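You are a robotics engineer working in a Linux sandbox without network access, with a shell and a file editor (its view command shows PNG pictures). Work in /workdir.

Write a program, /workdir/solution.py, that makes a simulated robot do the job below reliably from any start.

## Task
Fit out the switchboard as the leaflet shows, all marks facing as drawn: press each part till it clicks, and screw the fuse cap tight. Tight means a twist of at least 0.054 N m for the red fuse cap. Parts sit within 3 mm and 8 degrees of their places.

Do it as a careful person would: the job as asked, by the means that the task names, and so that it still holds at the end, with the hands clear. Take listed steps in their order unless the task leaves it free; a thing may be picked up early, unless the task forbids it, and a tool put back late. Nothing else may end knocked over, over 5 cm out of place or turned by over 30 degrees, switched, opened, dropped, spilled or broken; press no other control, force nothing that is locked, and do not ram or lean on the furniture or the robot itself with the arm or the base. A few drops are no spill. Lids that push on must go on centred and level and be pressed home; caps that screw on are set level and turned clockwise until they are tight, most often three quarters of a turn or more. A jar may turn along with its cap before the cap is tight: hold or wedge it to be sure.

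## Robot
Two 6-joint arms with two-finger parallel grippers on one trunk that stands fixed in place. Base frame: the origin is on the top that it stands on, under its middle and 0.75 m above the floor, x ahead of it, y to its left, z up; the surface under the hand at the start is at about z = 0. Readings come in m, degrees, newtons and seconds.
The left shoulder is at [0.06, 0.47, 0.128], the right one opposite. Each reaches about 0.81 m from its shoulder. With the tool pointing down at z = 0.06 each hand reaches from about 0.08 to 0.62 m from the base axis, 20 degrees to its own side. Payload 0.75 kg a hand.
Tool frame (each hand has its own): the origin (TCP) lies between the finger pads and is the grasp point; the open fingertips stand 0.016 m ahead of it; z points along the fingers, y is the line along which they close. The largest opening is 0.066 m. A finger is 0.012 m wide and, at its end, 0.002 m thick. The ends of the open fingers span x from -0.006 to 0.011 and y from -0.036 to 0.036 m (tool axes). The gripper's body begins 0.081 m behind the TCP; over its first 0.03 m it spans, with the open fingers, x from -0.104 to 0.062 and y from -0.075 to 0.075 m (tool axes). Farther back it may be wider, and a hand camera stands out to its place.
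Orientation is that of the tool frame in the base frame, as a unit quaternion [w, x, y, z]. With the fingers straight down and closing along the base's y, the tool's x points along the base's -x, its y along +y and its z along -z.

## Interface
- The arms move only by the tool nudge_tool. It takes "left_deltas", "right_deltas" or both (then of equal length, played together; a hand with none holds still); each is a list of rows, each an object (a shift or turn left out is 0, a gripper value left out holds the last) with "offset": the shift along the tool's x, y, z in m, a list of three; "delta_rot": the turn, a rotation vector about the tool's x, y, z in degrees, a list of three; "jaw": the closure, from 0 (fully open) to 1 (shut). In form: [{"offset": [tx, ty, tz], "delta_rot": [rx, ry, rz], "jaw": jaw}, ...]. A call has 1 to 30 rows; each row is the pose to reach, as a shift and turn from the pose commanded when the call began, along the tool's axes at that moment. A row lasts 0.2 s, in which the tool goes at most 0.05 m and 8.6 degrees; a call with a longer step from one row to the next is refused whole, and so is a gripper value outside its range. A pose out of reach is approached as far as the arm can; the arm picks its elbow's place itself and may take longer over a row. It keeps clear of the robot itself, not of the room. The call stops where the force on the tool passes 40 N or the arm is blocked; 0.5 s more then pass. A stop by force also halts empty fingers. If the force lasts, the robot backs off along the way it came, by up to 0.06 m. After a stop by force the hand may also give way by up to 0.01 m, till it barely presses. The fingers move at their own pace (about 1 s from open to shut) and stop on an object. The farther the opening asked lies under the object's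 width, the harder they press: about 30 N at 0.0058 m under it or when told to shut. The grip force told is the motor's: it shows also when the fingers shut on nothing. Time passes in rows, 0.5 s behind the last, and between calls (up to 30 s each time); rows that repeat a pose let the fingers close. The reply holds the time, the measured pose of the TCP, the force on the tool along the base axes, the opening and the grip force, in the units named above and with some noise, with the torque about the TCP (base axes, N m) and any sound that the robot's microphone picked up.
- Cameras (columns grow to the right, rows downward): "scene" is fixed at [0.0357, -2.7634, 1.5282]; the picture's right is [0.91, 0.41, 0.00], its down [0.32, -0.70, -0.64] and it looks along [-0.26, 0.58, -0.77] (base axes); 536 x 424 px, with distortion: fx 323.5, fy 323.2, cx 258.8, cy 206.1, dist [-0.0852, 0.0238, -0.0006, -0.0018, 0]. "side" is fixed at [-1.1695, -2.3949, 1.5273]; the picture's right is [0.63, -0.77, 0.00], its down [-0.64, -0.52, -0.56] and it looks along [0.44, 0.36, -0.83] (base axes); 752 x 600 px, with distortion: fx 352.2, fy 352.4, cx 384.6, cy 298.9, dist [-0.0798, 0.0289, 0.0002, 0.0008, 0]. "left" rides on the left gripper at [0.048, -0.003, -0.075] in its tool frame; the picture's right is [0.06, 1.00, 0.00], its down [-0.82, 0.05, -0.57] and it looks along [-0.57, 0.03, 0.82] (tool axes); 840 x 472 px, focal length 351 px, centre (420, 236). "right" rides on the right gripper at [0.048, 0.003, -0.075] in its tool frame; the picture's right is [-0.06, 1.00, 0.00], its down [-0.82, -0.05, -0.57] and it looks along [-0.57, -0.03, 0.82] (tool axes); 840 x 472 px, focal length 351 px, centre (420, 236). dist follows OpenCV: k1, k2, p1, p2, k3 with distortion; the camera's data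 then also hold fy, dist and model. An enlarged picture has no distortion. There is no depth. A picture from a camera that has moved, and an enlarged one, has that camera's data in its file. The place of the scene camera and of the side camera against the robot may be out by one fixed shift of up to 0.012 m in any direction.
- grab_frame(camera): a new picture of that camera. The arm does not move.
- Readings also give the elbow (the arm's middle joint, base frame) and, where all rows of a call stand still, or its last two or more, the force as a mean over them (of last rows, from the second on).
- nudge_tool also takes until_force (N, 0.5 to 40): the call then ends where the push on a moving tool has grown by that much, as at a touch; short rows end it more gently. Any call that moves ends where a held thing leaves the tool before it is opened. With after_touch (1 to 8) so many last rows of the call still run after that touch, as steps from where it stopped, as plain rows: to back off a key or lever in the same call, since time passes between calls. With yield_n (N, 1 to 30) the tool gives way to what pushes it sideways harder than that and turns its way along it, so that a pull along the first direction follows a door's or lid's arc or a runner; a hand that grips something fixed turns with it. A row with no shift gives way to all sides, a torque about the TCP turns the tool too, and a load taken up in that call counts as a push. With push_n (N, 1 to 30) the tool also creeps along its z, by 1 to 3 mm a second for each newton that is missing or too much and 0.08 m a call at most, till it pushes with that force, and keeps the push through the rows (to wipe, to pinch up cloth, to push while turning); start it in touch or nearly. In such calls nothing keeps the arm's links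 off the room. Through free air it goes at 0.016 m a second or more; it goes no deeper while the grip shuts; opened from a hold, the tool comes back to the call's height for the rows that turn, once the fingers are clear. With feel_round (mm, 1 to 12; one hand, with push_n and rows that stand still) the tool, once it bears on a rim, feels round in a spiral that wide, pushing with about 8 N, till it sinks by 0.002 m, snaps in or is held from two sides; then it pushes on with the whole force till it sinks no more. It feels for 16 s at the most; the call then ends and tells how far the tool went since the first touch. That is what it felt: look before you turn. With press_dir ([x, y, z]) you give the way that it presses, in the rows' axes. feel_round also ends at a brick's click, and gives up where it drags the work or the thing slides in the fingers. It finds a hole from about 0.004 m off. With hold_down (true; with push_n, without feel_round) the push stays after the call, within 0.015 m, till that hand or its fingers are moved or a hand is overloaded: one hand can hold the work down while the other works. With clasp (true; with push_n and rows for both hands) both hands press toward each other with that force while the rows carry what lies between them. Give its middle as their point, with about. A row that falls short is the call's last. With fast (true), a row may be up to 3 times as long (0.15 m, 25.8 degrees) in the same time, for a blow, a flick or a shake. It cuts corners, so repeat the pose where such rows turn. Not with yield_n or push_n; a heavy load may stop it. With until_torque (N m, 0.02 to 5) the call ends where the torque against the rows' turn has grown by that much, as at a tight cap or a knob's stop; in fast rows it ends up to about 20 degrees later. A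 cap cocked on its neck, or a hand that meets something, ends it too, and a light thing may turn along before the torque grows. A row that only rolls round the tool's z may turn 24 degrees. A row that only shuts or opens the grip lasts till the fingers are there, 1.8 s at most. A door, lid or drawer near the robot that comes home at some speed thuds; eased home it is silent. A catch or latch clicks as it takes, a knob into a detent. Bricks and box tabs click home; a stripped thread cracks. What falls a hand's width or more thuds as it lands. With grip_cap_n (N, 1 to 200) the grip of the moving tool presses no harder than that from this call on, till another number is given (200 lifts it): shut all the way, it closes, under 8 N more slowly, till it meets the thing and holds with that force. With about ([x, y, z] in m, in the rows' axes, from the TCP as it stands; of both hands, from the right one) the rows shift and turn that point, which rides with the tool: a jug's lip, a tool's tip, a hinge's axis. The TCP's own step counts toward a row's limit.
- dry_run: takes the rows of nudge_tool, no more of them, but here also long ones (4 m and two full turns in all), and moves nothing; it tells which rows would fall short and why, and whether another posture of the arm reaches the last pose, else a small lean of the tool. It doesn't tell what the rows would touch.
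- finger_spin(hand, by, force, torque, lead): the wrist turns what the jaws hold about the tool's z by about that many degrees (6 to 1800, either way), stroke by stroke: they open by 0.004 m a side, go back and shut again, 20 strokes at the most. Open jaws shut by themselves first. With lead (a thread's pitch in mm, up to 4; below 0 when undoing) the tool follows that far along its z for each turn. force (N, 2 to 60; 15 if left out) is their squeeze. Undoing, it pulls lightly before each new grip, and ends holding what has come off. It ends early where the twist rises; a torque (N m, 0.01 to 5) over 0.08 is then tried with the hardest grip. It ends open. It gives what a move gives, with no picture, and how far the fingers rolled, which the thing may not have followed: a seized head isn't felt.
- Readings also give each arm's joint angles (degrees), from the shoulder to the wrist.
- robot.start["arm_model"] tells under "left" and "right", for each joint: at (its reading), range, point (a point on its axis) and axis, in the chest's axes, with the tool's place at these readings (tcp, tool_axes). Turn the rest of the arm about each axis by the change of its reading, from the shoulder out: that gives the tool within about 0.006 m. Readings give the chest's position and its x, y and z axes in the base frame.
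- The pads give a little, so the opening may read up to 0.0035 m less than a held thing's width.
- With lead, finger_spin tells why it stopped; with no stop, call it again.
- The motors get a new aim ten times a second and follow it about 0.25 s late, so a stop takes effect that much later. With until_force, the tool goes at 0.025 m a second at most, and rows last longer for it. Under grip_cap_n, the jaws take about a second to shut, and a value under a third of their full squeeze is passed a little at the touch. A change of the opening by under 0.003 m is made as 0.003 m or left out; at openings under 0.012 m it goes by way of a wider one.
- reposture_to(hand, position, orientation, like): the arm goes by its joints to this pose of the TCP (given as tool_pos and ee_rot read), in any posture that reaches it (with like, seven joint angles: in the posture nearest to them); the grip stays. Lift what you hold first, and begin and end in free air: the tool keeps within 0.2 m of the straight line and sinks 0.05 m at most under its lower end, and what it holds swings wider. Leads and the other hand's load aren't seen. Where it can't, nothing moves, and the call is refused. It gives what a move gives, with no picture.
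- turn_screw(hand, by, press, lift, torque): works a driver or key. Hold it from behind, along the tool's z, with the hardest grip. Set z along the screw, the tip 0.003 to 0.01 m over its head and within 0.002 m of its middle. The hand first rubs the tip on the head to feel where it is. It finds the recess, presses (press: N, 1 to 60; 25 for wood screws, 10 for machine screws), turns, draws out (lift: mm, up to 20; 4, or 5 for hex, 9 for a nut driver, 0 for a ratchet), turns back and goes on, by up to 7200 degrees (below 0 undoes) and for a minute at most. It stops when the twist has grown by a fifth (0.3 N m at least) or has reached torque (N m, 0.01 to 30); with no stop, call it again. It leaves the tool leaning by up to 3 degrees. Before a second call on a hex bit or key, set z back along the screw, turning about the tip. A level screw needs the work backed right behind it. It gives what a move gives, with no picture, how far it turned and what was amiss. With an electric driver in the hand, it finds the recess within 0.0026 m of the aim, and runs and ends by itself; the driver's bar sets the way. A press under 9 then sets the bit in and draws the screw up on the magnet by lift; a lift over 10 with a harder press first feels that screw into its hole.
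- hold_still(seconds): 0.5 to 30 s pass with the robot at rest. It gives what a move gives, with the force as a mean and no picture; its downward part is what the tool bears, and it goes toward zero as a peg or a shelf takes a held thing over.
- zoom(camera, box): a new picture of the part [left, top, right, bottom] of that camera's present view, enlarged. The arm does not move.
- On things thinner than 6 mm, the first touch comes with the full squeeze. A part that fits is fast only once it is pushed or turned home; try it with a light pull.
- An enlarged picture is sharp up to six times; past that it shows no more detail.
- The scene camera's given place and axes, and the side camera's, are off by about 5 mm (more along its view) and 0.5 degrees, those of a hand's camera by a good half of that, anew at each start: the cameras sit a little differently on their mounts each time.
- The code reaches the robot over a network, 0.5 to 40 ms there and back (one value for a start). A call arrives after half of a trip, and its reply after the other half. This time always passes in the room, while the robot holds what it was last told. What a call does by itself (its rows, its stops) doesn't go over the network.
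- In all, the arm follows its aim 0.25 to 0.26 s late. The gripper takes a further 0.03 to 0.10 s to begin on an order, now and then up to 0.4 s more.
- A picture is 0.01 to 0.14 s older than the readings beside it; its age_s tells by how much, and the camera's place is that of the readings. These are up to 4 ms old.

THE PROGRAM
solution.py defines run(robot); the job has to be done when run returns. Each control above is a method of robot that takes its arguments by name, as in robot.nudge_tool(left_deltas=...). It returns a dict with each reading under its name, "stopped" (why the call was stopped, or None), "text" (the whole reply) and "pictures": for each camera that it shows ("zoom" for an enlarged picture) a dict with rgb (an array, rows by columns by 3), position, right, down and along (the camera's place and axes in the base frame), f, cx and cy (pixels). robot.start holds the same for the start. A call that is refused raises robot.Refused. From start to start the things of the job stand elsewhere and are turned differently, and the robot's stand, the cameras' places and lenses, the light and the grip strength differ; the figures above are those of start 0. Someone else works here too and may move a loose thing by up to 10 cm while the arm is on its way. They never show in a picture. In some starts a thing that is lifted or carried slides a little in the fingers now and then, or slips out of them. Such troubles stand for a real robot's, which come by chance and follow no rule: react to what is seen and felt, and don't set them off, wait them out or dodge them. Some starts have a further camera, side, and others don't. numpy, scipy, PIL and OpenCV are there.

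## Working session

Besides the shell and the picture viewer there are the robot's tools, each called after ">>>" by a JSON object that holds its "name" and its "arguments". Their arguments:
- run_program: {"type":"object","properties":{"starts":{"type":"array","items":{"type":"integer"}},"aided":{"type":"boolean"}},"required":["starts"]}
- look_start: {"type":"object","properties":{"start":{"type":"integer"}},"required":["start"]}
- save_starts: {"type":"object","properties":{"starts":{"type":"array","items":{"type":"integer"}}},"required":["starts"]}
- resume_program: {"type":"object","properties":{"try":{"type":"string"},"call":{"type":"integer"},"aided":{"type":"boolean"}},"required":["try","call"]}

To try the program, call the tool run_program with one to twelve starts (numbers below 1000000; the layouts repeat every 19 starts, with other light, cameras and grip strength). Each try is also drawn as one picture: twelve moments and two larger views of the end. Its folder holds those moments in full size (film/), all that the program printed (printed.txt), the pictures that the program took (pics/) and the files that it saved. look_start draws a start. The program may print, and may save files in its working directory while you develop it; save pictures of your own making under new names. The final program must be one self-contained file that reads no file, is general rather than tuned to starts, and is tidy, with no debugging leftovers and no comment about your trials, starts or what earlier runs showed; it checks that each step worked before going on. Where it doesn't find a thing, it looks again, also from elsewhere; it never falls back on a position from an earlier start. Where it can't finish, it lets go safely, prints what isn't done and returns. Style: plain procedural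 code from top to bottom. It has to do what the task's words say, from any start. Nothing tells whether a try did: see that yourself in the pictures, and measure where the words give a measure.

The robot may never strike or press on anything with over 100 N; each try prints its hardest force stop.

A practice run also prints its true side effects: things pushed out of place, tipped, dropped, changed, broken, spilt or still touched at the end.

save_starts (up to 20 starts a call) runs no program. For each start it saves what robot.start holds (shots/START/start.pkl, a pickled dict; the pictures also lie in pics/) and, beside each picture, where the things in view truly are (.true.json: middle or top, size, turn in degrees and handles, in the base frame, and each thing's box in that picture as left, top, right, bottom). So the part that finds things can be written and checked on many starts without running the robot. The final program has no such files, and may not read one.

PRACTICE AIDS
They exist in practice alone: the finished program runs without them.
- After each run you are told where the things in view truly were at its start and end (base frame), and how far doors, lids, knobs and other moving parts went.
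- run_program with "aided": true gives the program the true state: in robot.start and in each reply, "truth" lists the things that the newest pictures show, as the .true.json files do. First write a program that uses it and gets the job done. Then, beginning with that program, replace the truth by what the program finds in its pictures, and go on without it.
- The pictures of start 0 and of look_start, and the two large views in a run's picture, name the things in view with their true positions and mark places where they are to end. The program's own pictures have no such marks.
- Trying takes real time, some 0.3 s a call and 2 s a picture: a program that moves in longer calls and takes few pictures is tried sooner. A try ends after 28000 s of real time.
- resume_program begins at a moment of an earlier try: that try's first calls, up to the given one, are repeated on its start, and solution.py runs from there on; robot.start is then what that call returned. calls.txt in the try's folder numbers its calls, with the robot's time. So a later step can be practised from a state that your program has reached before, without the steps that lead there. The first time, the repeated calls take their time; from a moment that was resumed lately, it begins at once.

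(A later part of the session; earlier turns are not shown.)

View /workdir/v/a.jpg

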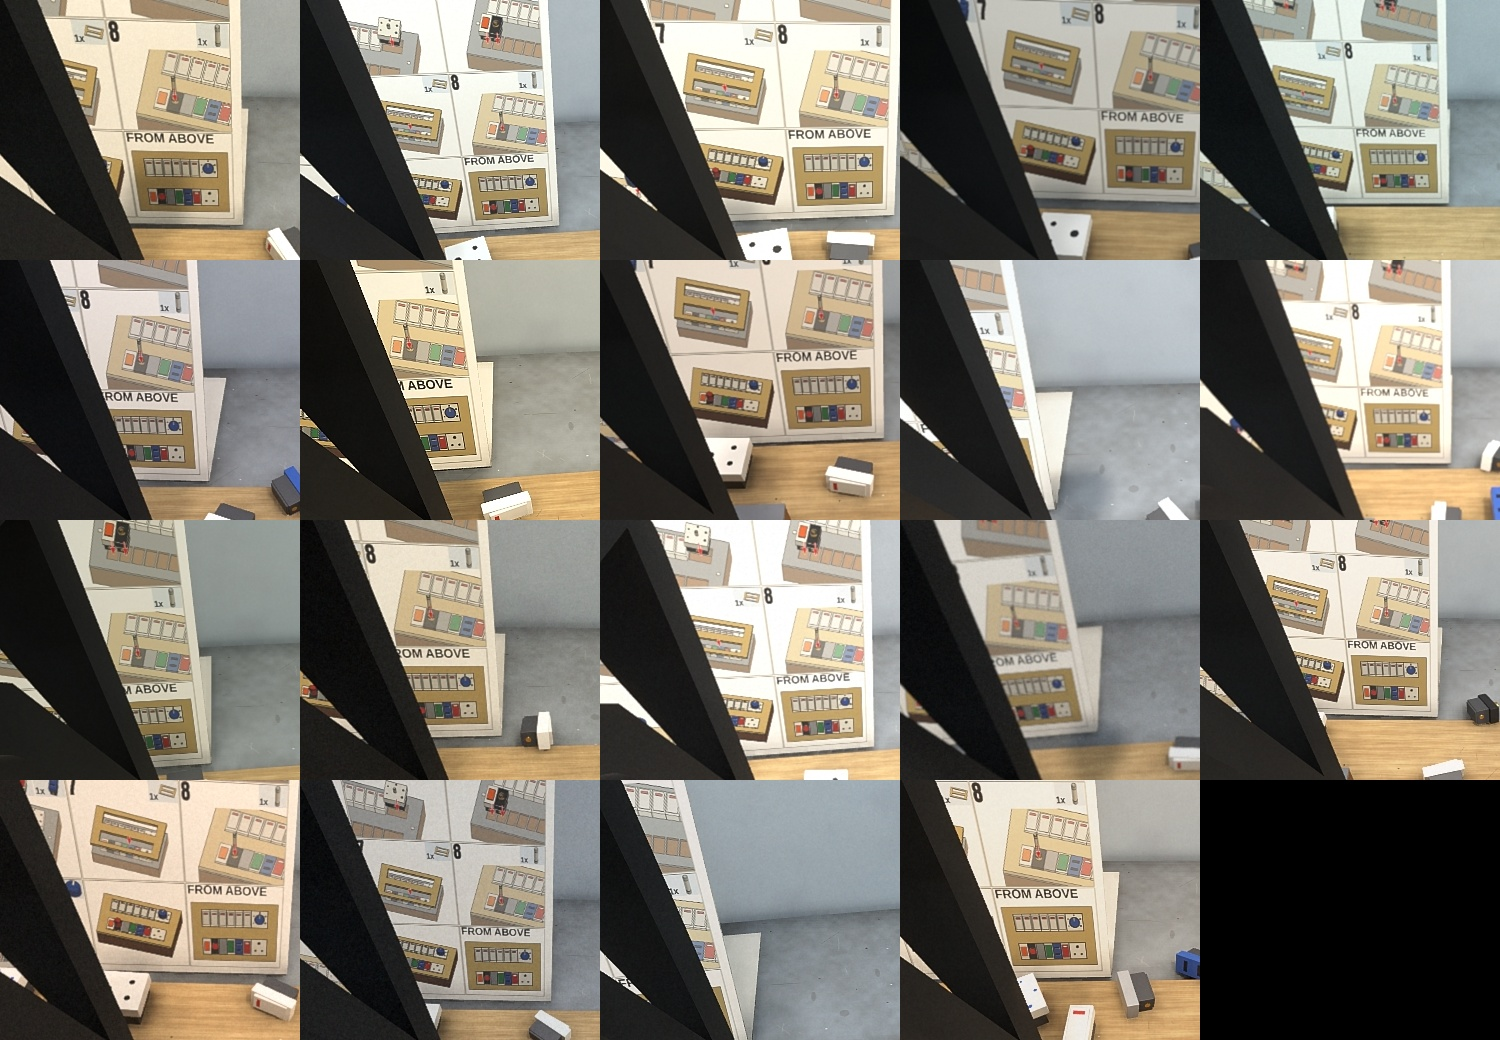

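```bash
mkdir -p /workdir/dev /workdir/src; cd /workdir; cat > dev/base0.py <<'E'
import numpy as np, cv2, pickle, time
from scipy.spatial.transform import Rotation as Rot
np.set_printoptions(precision=4,suppress=True,linewidth=200)
SIDE={'left':-1.0,'right':1.0}
SH={'left':np.array([0.06,0.47,0.128]),'right':np.array([0.06,-0.47,0.128])}
L1,L2,L3,OFF=0.30594,0.3,0.1996,np.arctan2(0.06,0.3)
LIM=np.radians([[-175,175],[-104,70],[2,178],[-175,175],[-105,126],[-175,175]])
def rx(a): c,s=np.cos(a),np.sin(a); return np.array([[1,0,0],[0,c,-s],[0,s,c]])
def ry(a): c,s=np.cos(a),np.sin(a); return np.array([[c,0,s],[0,1,0],[-s,0,c]])
def rz(a): c,s=np.cos(a),np.sin(a); return np.array([[c,-s,0],[s,c,0],[0,0,1]])
def pose(R=np.eye(3),p=(0,0,0)):
    T=np.eye(4);T[:3,:3]=R;T[:3,3]=p;return T
def inv(T): return pose(T[:3,:3].T,-T[:3,:3].T@T[:3,3])
def R_of(q): return Rot.from_quat([q[1],q[2],q[3],q[0]]).as_matrix()
def fk(h,q):
    A=rz(q[0]);F=A@ry(q[1]+q[2]);R=F@rz(q[3])@ry(q[4])@rz(q[5])
    return pose(R,SH[h]+A@ry(q[1]+OFF)[:,2]*L1+F[:,2]*L2+R[:,2]*L3)
def ik(h,T,near):
    w=T[:3,3]-L3*T[:3,2]-SH[h]; r=np.hypot(w[0],w[1]); d=np.linalg.norm(w)
    if d>L1+L2-0.004: return None
    a=np.arctan2(r,w[2]); u=a-np.arccos((L1*L1+d*d-L2*L2)/(2*L1*d)); f=a+np.arccos((L2*L2+d*d-L1*L1)/(2*L2*d))
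    hd=np.arctan2(w[1],w[0]); M=(rz(hd)@ry(f)).T@T[:3,:3]
    a,b,c=np.arctan2(M[1,2],M[0,2]),np.arccos(np.clip(M[2,2],-1,1)),np.arctan2(M[2,1],-M[2,0])
    wrap=lambda x:(x+np.pi)%(2*np.pi)-np.pi
    S=[np.array([hd,u-OFF,f-u+OFF,wrap(a+k*np.pi),b*(1-2*k),wrap(c+k*np.pi)]) for k in(0,1)]
    S=[q for q in S if np.all(q>LIM[:,0]) and np.all(q<LIM[:,1])]
    return min(S,key=lambda q:abs(q[3]-near[3])) if S else None
def rq(r,h):
    j=np.radians(r[h+'_joint angles']);s=SIDE[h]
    return np.array([s*j[0],j[1],j[3],s*j[4],j[5],s*j[6]])
def rT(r,h): return pose(R_of(r[h+'_ee_rot']),r[h+'_tool_pos'])
DOWN=np.diag([-1.,1,-1])
def down(yaw=0,tilt=0,roll=0): return rz(np.radians(yaw))@DOWN@ry(np.radians(-tilt))@rx(np.radians(roll))
G={}
LOG=[]
def call(name,**kw):
    r=getattr(G['robot'],name)(**kw)
    if 'left_tool_pos' in r: G['r']=r
    LOG.append((name,kw,{k:v for k,v in r.items() if k!='pictures'},{c:{a:(cv2.imencode('.png',b[:,:,::-1])[1] if a=='rgb' else b) for a,b in p.items()} for c,p in r.get('pictures',{}).items()},{h:G['cmd'][h].copy() for h in SIDE}))
    return r
def init(robot):
    G['robot']=robot;G['r']=robot.start;G['cmd']={h:rT(robot.start,h) for h in SIDE}
def save(): pickle.dump(LOG,open('log.pkl','wb'))
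def row(T0,T,jaw=None):
    D=inv(T0)@T; r={'offset':[float(x) for x in D[:3,3]],'delta_rot':[float(x) for x in Rot.from_matrix(D[:3,:3]).as_rotvec(degrees=True)]}
    if jaw is not None: r['jaw']=float(jaw)
    return r
def play(h,Ts,jaw=None,**kw):
    for i in range(0,len(Ts),30):
        T0=G['cmd'][h];G['cmd'][h]=Ts[i:i+30][-1]
        r=call('nudge_tool',**{h+'_deltas':[row(T0,T,jaw) for T in Ts[i:i+30]]},**kw)
        if r['stopped']: print('STOP',r['stopped']);break
    return r
def gojoint(h,T,jaw=None,hold=3):
    q0=ik(h,G['cmd'][h],rq(G['r'],h));q1=ik(h,T,np.zeros(6))
    if q1 is None: print('unreachable',h,T[:3,3]);return None
    n=1
    while True:
        Ts=[fk(h,q0+(q1-q0)*i/n) for i in range(n+1)]
        if all(np.linalg.norm(a[:3,3]-b[:3,3])<0.045 and Rot.from_matrix(a[:3,:3].T@b[:3,:3]).magnitude()<np.radians(8.2) for a,b in zip(Ts,Ts[1:])):break
        n+=1
    return play(h,Ts[1:]+[T]*hold,jaw)
def goline(h,T,jaw=None,hold=3,step=0.04,**kw):
    T0=G['cmd'][h];rv=Rot.from_matrix(T0[:3,:3].T@T[:3,:3]).as_rotvec();d=T[:3,3]-T0[:3,3]
    n=int(max(1,np.ceil(max(np.linalg.norm(d)/step,np.linalg.norm(rv)/np.radians(8)))))
    return play(h,[pose(T0[:3,:3]@Rot.from_rotvec(rv*i/n).as_matrix(),T0[:3,3]+d*i/n) for i in range(1,n+1)]+[T]*hold,jaw,**kw)
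def camT(c): return pose(np.array([c['right'],c['down'],c['along']]).T,c['position'])
def proj(c,P):
    X=(np.atleast_2d(P)-c['position'])@camT(c)[:3,:3]; return X[:,:2]/X[:,2:]*c['f']+[c['cx'],c['cy']]
CAM=np.array([0.048,0,-0.075])
def lookpose(P,dist,yaw,tilt,ang=22):
    R=down(yaw,tilt);a=np.radians(ang);d=np.array([-np.sin(a),0,np.cos(a)])
    return pose(R,np.array(P)-R@(CAM+d*dist))
def zoomat(h,P,k):
    c=call('grab_frame',camera=h)['pictures'][h];u,v=proj(c,P)[0];w,hh=420/k,236/k
    u=np.clip(u,w,840-w);v=np.clip(v,hh,472-hh)
    return call('zoom',camera=h,box=[int(u-w),int(v-hh),int(u+w),int(v+hh)])
E
cat > dev/e1.py <<'E'
def run(robot):
    init(robot)
    for h in SIDE:
        print(fk(h,rq(robot.start,h))-rT(robot.start,h))
    # gripper seen by the other hand
    gojoint('right',pose(down(90,40),[0.30,-0.15,0.27]))
    for yaw in (0,90,-90):
        gojoint('left',pose(down(yaw-0,0),[0.30,0.12,0.20]))
        call('grab_frame',camera='right'); zoomat('right',[0.30,0.12,0.25],2.0)
    gojoint('left',pose(down(0,0),[0.30,0.12,0.20]),jaw=1,hold=6)
    zoomat('right',[0.30,0.12,0.21],5.0)
    call('grab_frame',camera='left')
    gojoint('left',pose(down(-90,0),[0.30,0.12,0.20]),jaw=0.3,hold=6)
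    zoomat('right',[0.30,0.12,0.21],5.0)
    gojoint('left',pose(down(-30,0),[0.30,0.35,0.22]),jaw=0,hold=6)
    call('grab_frame',camera='left')
    # leaflet
    gojoint('right',pose(down(20,10),[0.42,-0.17,0.2]))
    zoomat('right',[0.555,-0.147,0.04],3.0)
    gojoint('right',pose(down(20,25),[0.42,-0.17,0.25]))
    zoomat('right',[0.67,-0.147,0.2],3.0)
    save()
E
cat > mk.sh <<'E'
#!/bin/bash
cat "$@" > /workdir/solution.py
E
chmod +x mk.sh; ./mk.sh dev/base0.py dev/e1.py
```

```text
(no output)
```

>>> {"name": "run_program", "arguments": {"starts": [0]}}

```text
start 0: the program ran to its end; ended at 31 s after 28 calls; force stops 0; side effects: none; picture: runs/003_start0/film.png
truly, at the start (base frame, m): ceramic fuse link middle [0.264, 0.185, 0.028], turned -90.0 degrees; white switch middle [0.483, -0.247, 0.023], turned -61.0 degrees; white switch middle [0.38, -0.336, 0.023], turned 68.0 degrees; white switch middle [0.456, -0.447, 0.018], turned -107.0 degrees; white switch middle [0.292, -0.426, 0.023], turned -15.0 degrees; white switch middle [0.417, -0.149, 0.023], turned 34.0 degrees; white switch middle [0.539, -0.312, 0.011], turned 2.0 degrees; fan regulator middle [0.479, 0.06, 0.032], turned -88.0 degrees; orange pilot lamp middle [0.208, -0.245, 0.023], turned -143.0 degrees; black fuse holder middle [0.53, -0.399, 0.017], turned 0.0 degrees; grey blank middle [0.316, -0.227, 0.023], turned 36.0 degrees; green bell push middle [0.188, -0.367, 0.018], turned -165.0 degrees; blue charging port middle [0.394, -0.231, 0.023], turned -176.0 degrees; red switch middle [0.352, -0.161, 0.023], turned 154.0 degrees; three-pin outlet middle [0.462, -0.01, 0.027], turned 155.0 degrees; gold cover frame middle [0.394, 0.295, 0.03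], turned -90.0 degrees
truly, at the end (base frame, m): ceramic fuse link middle [0.264, 0.185, 0.028], turned -90.0 degrees; white switch middle [0.483, -0.247, 0.023], turned -61.0 degrees; white switch middle [0.38, -0.336, 0.023], turned 68.0 degrees; white switch middle [0.456, -0.447, 0.018], turned -107.0 degrees; white switch middle [0.292, -0.426, 0.023], turned -15.0 degrees; white switch middle [0.417, -0.149, 0.023], turned 34.0 degrees; white switch middle [0.539, -0.312, 0.011], turned 2.0 degrees; fan regulator middle [0.479, 0.06, 0.032], turned -88.0 degrees; orange pilot lamp middle [0.208, -0.245, 0.023], turned -143.0 degrees; black fuse holder middle [0.53, -0.399, 0.017], turned 0.0 degrees; grey blank middle [0.316, -0.227, 0.023], turned 36.0 degrees; green bell push middle [0.188, -0.367, 0.018], turned -165.0 degrees; blue charging port middle [0.394, -0.231, 0.023], turned -176.0 degrees; red switch middle [0.352, -0.161, 0.023], turned 154.0 degrees; three-pin outlet middle [0.462, -0.01, 0.027], turned 155.0 degrees; gold cover frame middle [0.394, 0.295, 0.03], turned -90.0 degrees
[[ 0.      0.001  -0.0025 -0.0002]
 [ 0.0009 -0.      0.0017 -0.0006]
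 [ 0.0025  0.0017  0.0001 -0.0005]
 [ 0.      0.      0.      0.    ]]
[[-0.      0.0009  0.0005  0.0004]
 [ 0.0009  0.      0.0002  0.0003]
 [-0.0005  0.0002 -0.      0.0003]
 [ 0.      0.      0.      0.    ]]
```

```bash
cd /workdir; ls runs/003_start0 runs/003_start0/pics | grep -v json | tr '\n' ' '; cat > tile.py <<'E'
import sys,cv2,numpy as np
# tile.py out cols scale flip files...
out,cols,sc,flip=sys.argv[1],int(sys.argv[2]),float(sys.argv[3]),int(sys.argv[4])
ims=[]
for f in sys.argv[5:]:
    im=cv2.imread(f)
    if flip: im=im[::-1,::-1]
    if ims and im.shape!=sh: im=cv2.resize(im,sh[1::-1])
    sh=im.shape
    im=cv2.resize(im,None,fx=sc,fy=sc,interpolation=cv2.INTER_AREA).copy()
    cv2.putText(im,f.split('/')[-1][:-4],(3,14),0,0.5,(0,255,255),1)
    ims.append(im)
while len(ims)%cols: ims.append(ims[0]*0)
cv2.imwrite(out,np.vstack([np.hstack(ims[i:i+cols]) for i in range(0,len(ims),cols)]),[cv2.IMWRITE_JPEG_QUALITY,90])
E
python3 tile.py v/a.jpg 2 1 1 runs/003_start0/pics/*zoom.png
```

```text
runs/003_start0: calls.txt film film.png log.pkl pics printed.txt solution.py  runs/003_start0/pics: 000_left.png 000_right.png 000_scene.png 000_side.png 004_right.png 005_right.png 006_zoom.png 008_right.png 009_right.png 010_zoom.png 013_right.png 014_right.png 015_zoom.png 017_right.png 018_zoom.png 019_left.png 022_right.png 023_zoom.png 025_left.png 028_right.png 029_zoom.png 031_right.png 032_zoom.png 
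```

View /workdir/v/a.jpg

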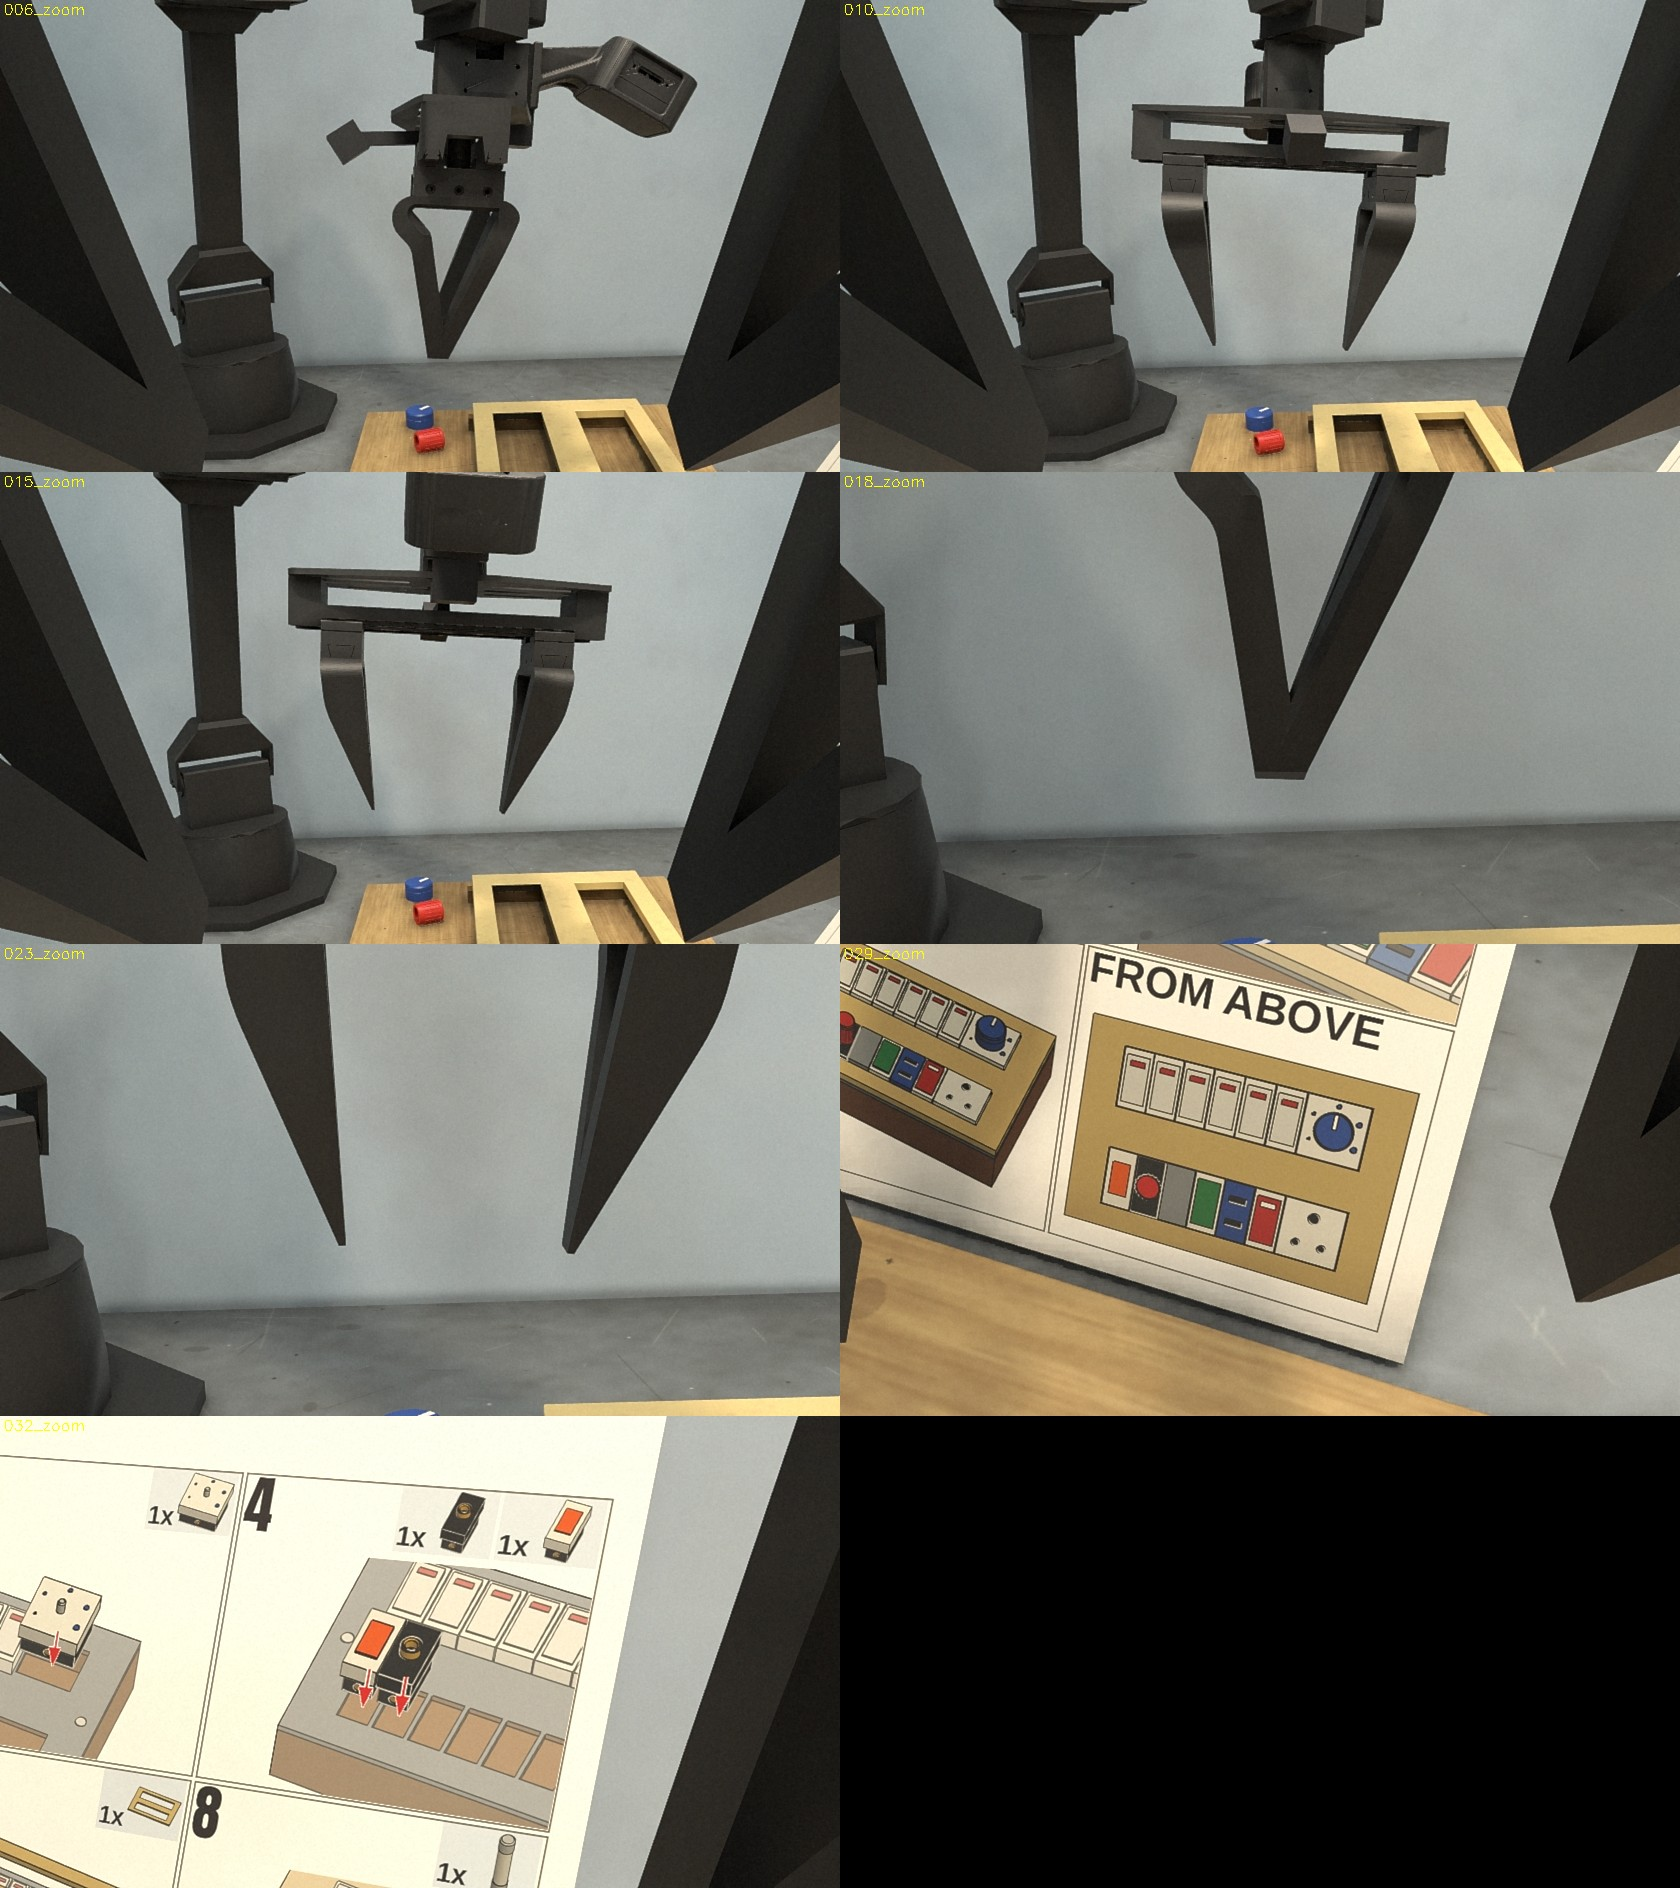

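```bash
cd /workdir; cat > dev/e2.py <<'E'
def view(h,P,dist,yaw,tilt,k):
    T=lookpose(P,dist,yaw,tilt)
    if gojoint(h,T,hold=5) is None: return
    if k==1: call('grab_frame',camera=h)
    else: zoomat(h,P,k)
def run(robot):
    init(robot)
    gojoint('left',pose(down(-30,0),[0.30,0.35,0.22]))
    for P,yaws in (((0.394,-0.231,0.023),(0,90,-90)),((0.352,-0.161,0.023),(-26,64,-100)),((0.38,-0.336,0.023),(68,-22)),((0.208,-0.245,0.023),(37,-53)),((0.53,-0.399,0.017),(0,80)),((0.188,-0.367,0.018),(15,-75)),((0.316,-0.227,0.023),(36,-54))):
        for yaw in yaws: view('right',P,0.17,yaw,0,4)
    view('right',(0.462,-0.01,0.03),0.17,45,15,4)
    gojoint('right',pose(down(30,0),[0.30,-0.35,0.22]))
    for P,yaws,t in (((0.479,0.06,0.04),(-45,-20),20),((0.264,0.185,0.028),(-45,-120),0)):
        for yaw in yaws: view('left',P,0.17,yaw,t,4)
    view('left',(0.27,0.33,0.02),0.25,-20,0,1)
    view('left',(0.39,0.295,0.03),0.3,0,0,1)
    view('left',(0.39,0.295,0.03),0.2,-70,20,1)
    rng=np.random.default_rng(0)
    for h,o in (('left','right'),('right','left')):
        gojoint(o,pose(down(30*SIDE[o],0),[0.30,-0.35*SIDE[o],0.22]))
        n=0
        while n<24:
            P=np.array([0.334,0.01,0.056])+rng.uniform(-1,1,3)*[0.04,0.06,0]
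            T=lookpose(P,rng.uniform(0.16,0.33),50*SIDE[h]+rng.uniform(-140,140),rng.uniform(-25,35),ang=rng.uniform(15,35))
            T[:3,:3]=T[:3,:3]@rx(rng.uniform(-0.3,0.3))
            if T[2,3]<0.12 or T[0,3]>0.42 or ik(h,T,np.zeros(6)) is None: continue
            gojoint(h,T,hold=5);call('grab_frame',camera=h);n+=1
    save()
E
./mk.sh dev/base0.py dev/e2.py
```

```text
(no output)
```

>>> {"name": "run_program", "arguments": {"starts": [0]}}

```text
start 0: the program ran to its end; ended at 282 s after 172 calls; force stops 0; side effects: none; picture: runs/004_start0/film.png
truly, at the start (base frame, m): ceramic fuse link middle [0.264, 0.185, 0.028], turned -90.0 degrees; white switch middle [0.483, -0.247, 0.023], turned -61.0 degrees; white switch middle [0.38, -0.336, 0.023], turned 68.0 degrees; white switch middle [0.456, -0.447, 0.018], turned -107.0 degrees; white switch middle [0.292, -0.426, 0.023], turned -15.0 degrees; white switch middle [0.417, -0.149, 0.023], turned 34.0 degrees; white switch middle [0.539, -0.312, 0.011], turned 2.0 degrees; fan regulator middle [0.479, 0.06, 0.032], turned -88.0 degrees; orange pilot lamp middle [0.208, -0.245, 0.023], turned -143.0 degrees; black fuse holder middle [0.53, -0.399, 0.017], turned 0.0 degrees; grey blank middle [0.316, -0.227, 0.023], turned 36.0 degrees; green bell push middle [0.188, -0.367, 0.018], turned -165.0 degrees; blue charging port middle [0.394, -0.231, 0.023], turned -176.0 degrees; red switch middle [0.352, -0.161, 0.023], turned 154.0 degrees; three-pin outlet middle [0.462, -0.01, 0.027], turned 155.0 degrees; gold cover frame middle [0.394, 0.295, 0.03], turned -90.0 degrees
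truly, at the end (base frame, m): ceramic fuse link middle [0.264, 0.185, 0.028], turned -90.0 degrees; white switch middle [0.483, -0.247, 0.023], turned -61.0 degrees; white switch middle [0.38, -0.336, 0.023], turned 68.0 degrees; white switch middle [0.456, -0.447, 0.018], turned -107.0 degrees; white switch middle [0.292, -0.426, 0.023], turned -15.0 degrees; white switch middle [0.417, -0.149, 0.023], turned 34.0 degrees; white switch middle [0.539, -0.312, 0.011], turned 2.0 degrees; fan regulator middle [0.479, 0.06, 0.032], turned -88.0 degrees; orange pilot lamp middle [0.208, -0.245, 0.023], turned -143.0 degrees; black fuse holder middle [0.53, -0.399, 0.017], turned 0.0 degrees; grey blank middle [0.316, -0.227, 0.023], turned 36.0 degrees; green bell push middle [0.188, -0.367, 0.018], turned -165.0 degrees; blue charging port middle [0.394, -0.231, 0.023], turned -176.0 degrees; red switch middle [0.352, -0.161, 0.023], turned 154.0 degrees; three-pin outlet middle [0.462, -0.01, 0.027], turned 155.0 degrees; gold cover frame middle [0.394, 0.295, 0.03], turned -90.0 degrees
```

```bash
cd /workdir; ls runs; python3 tile.py v/a.jpg 4 0.5 1 runs/004_start0/pics/*zoom.png
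```

```text
002_start0
003_start0
004_start0
```

View /workdir/v/a.jpg

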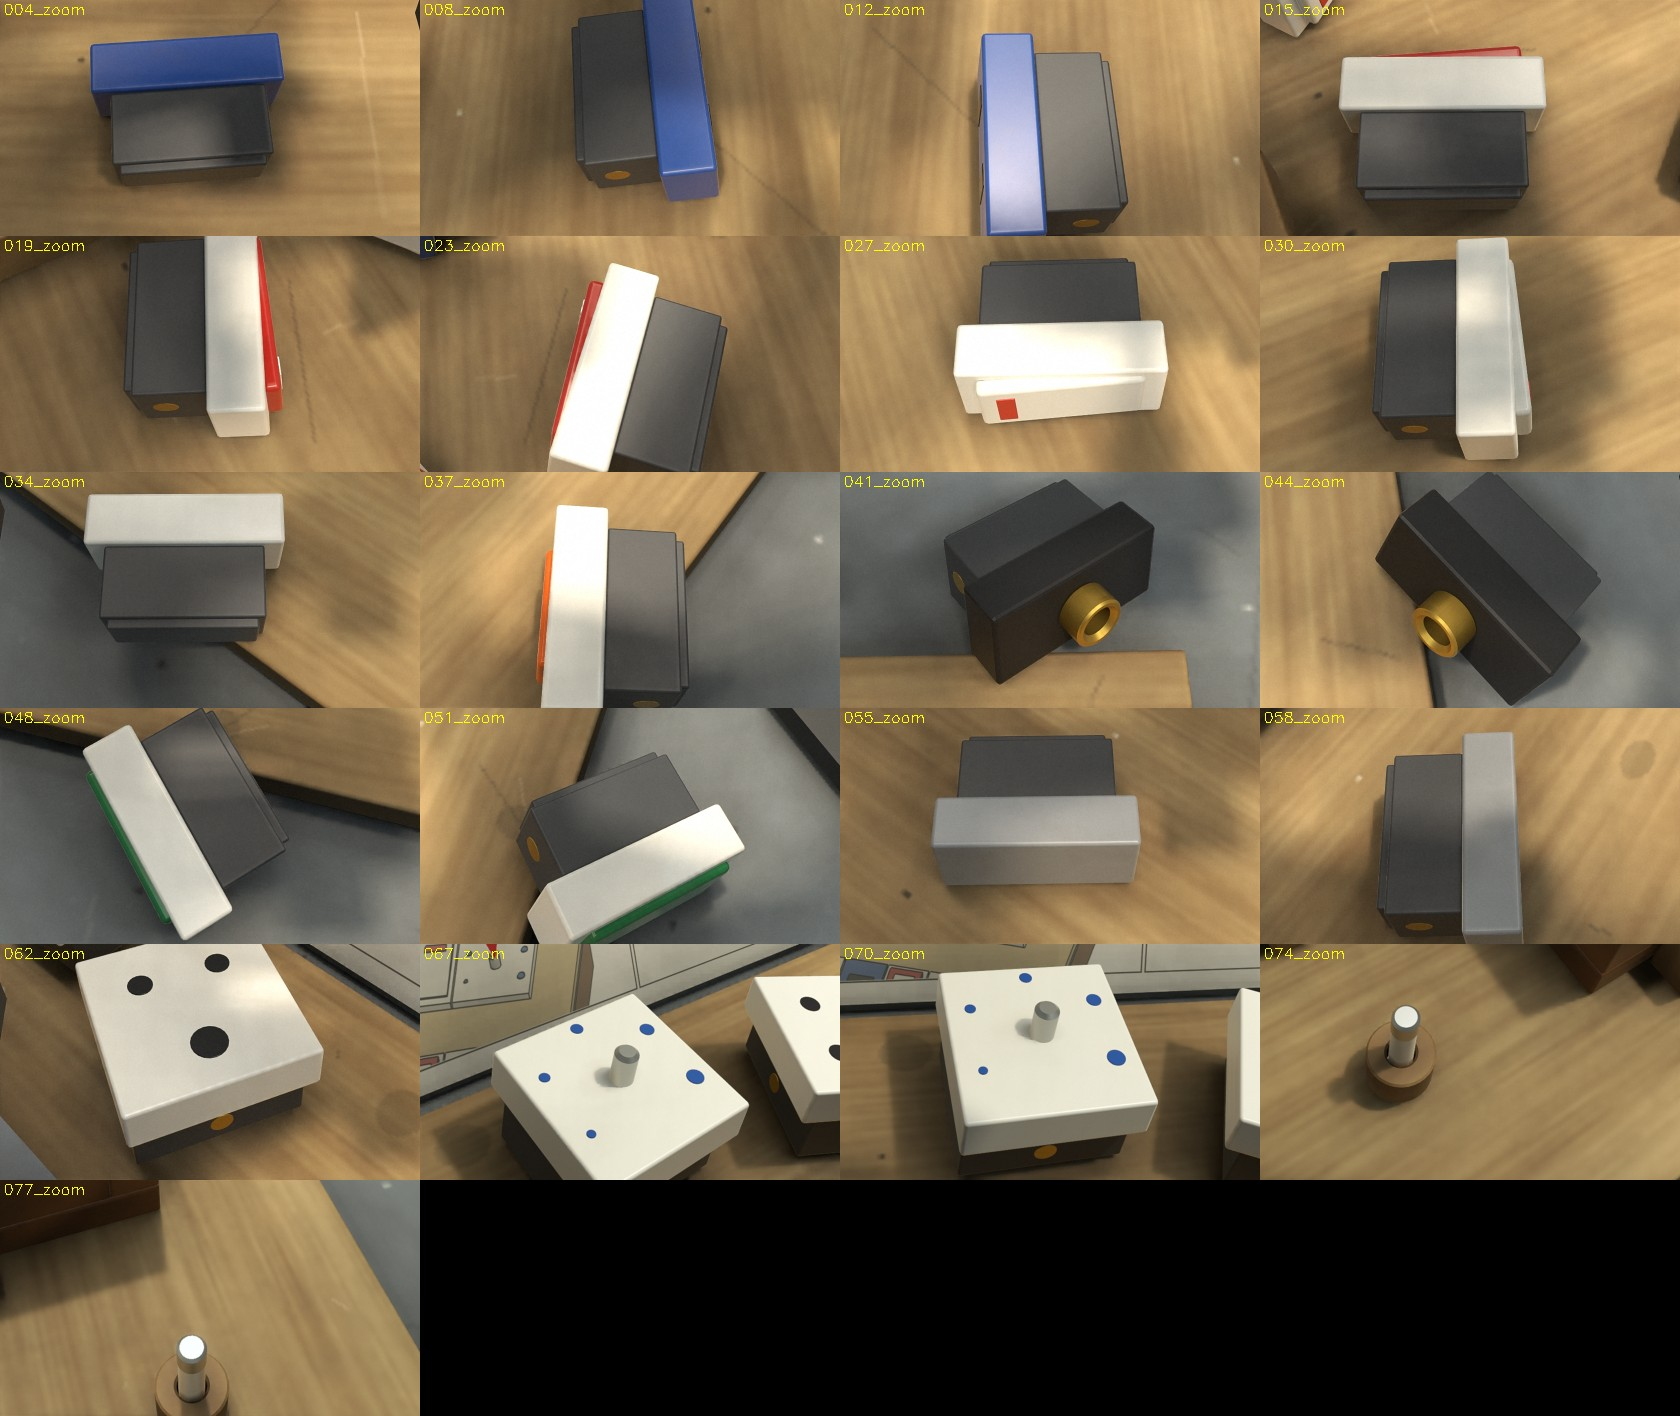

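```bash
cd /workdir; ls runs/004_start0/pics | grep png | tail -52 | tr '\n' ' '; p=runs/004_start0/pics; python3 tile.py v/a.jpg 2 1 1 $p/079_left.png $p/081_left.png $p/083_left.png $(ls $p/*left.png | tail -20 | head -3)
```

```text
077_zoom.png 080_left.png 082_left.png 085_left.png 089_left.png 093_left.png 096_left.png 098_left.png 101_left.png 103_left.png 106_left.png 108_left.png 111_left.png 113_left.png 116_left.png 118_left.png 120_left.png 123_left.png 125_left.png 127_left.png 129_left.png 132_left.png 134_left.png 136_left.png 138_left.png 141_left.png 143_left.png 146_left.png 150_right.png 152_right.png 154_right.png 157_right.png 159_right.png 161_right.png 163_right.png 166_right.png 169_right.png 171_right.png 174_right.png 176_right.png 178_right.png 181_right.png 183_right.png 185_right.png 187_right.png 190_right.png 192_right.png 194_right.png 196_right.png 198_right.png 201_right.png 203_right.png [ WARN:0@0.008] global loadsave.cpp:275 findDecoder imread_('runs/004_start0/pics/079_left.png'): can't open/read file: check file path/integrity
Traceback (most recent call last):
  File "/workdir/tile.py", line 7, in <module>
    if flip: im=im[::-1,::-1]
                ~~^^^^^^^^^^^
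TypeError: 'NoneType' object is not subscriptable
```

View /workdir/v/a.jpg

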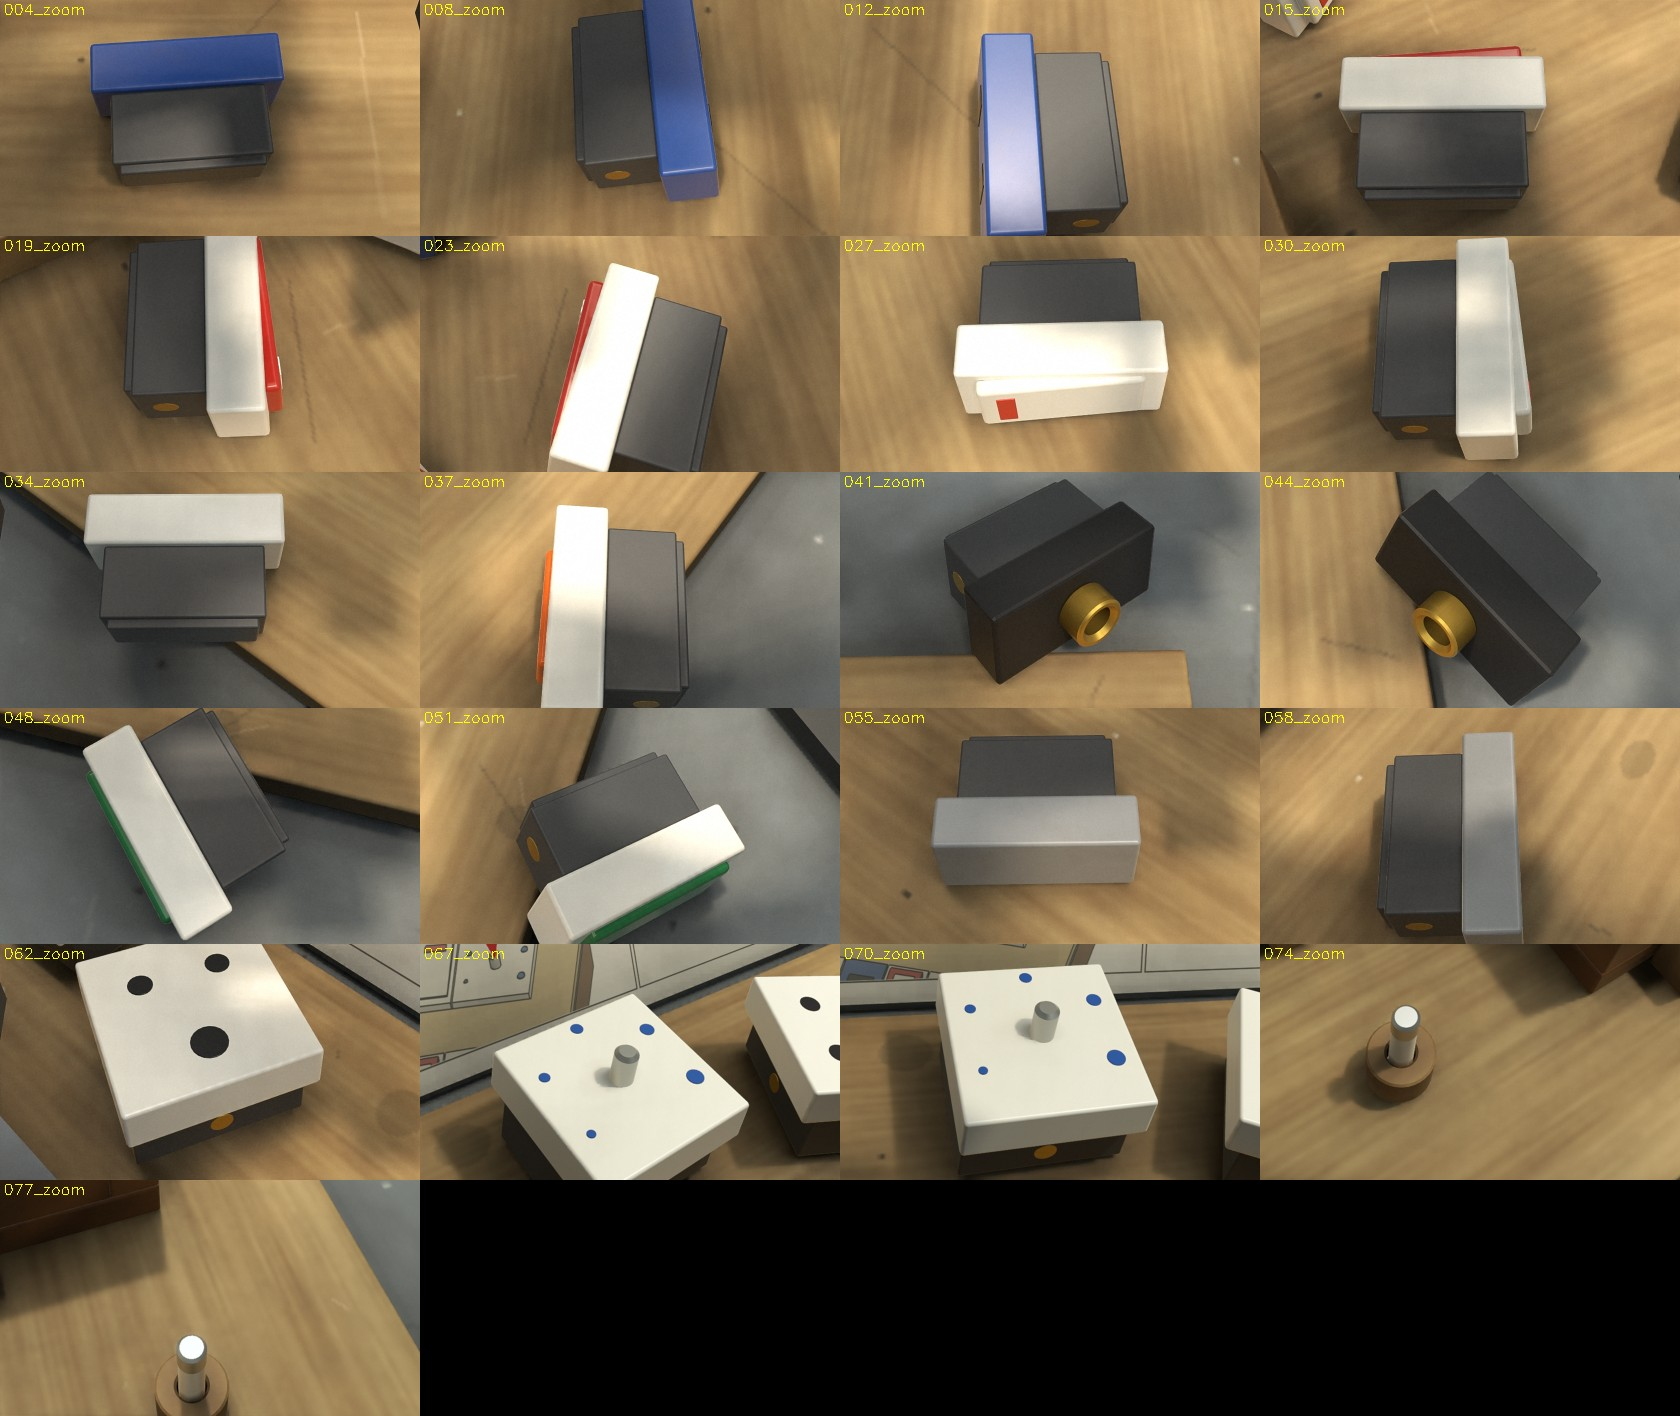

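```bash
cd /workdir; p=runs/004_start0/pics; python3 tile.py v/b.jpg 2 1 1 $p/080_left.png $p/082_left.png $p/085_left.png $p/089_left.png $p/093_left.png $p/152_right.png
```

```text
(no output)
```

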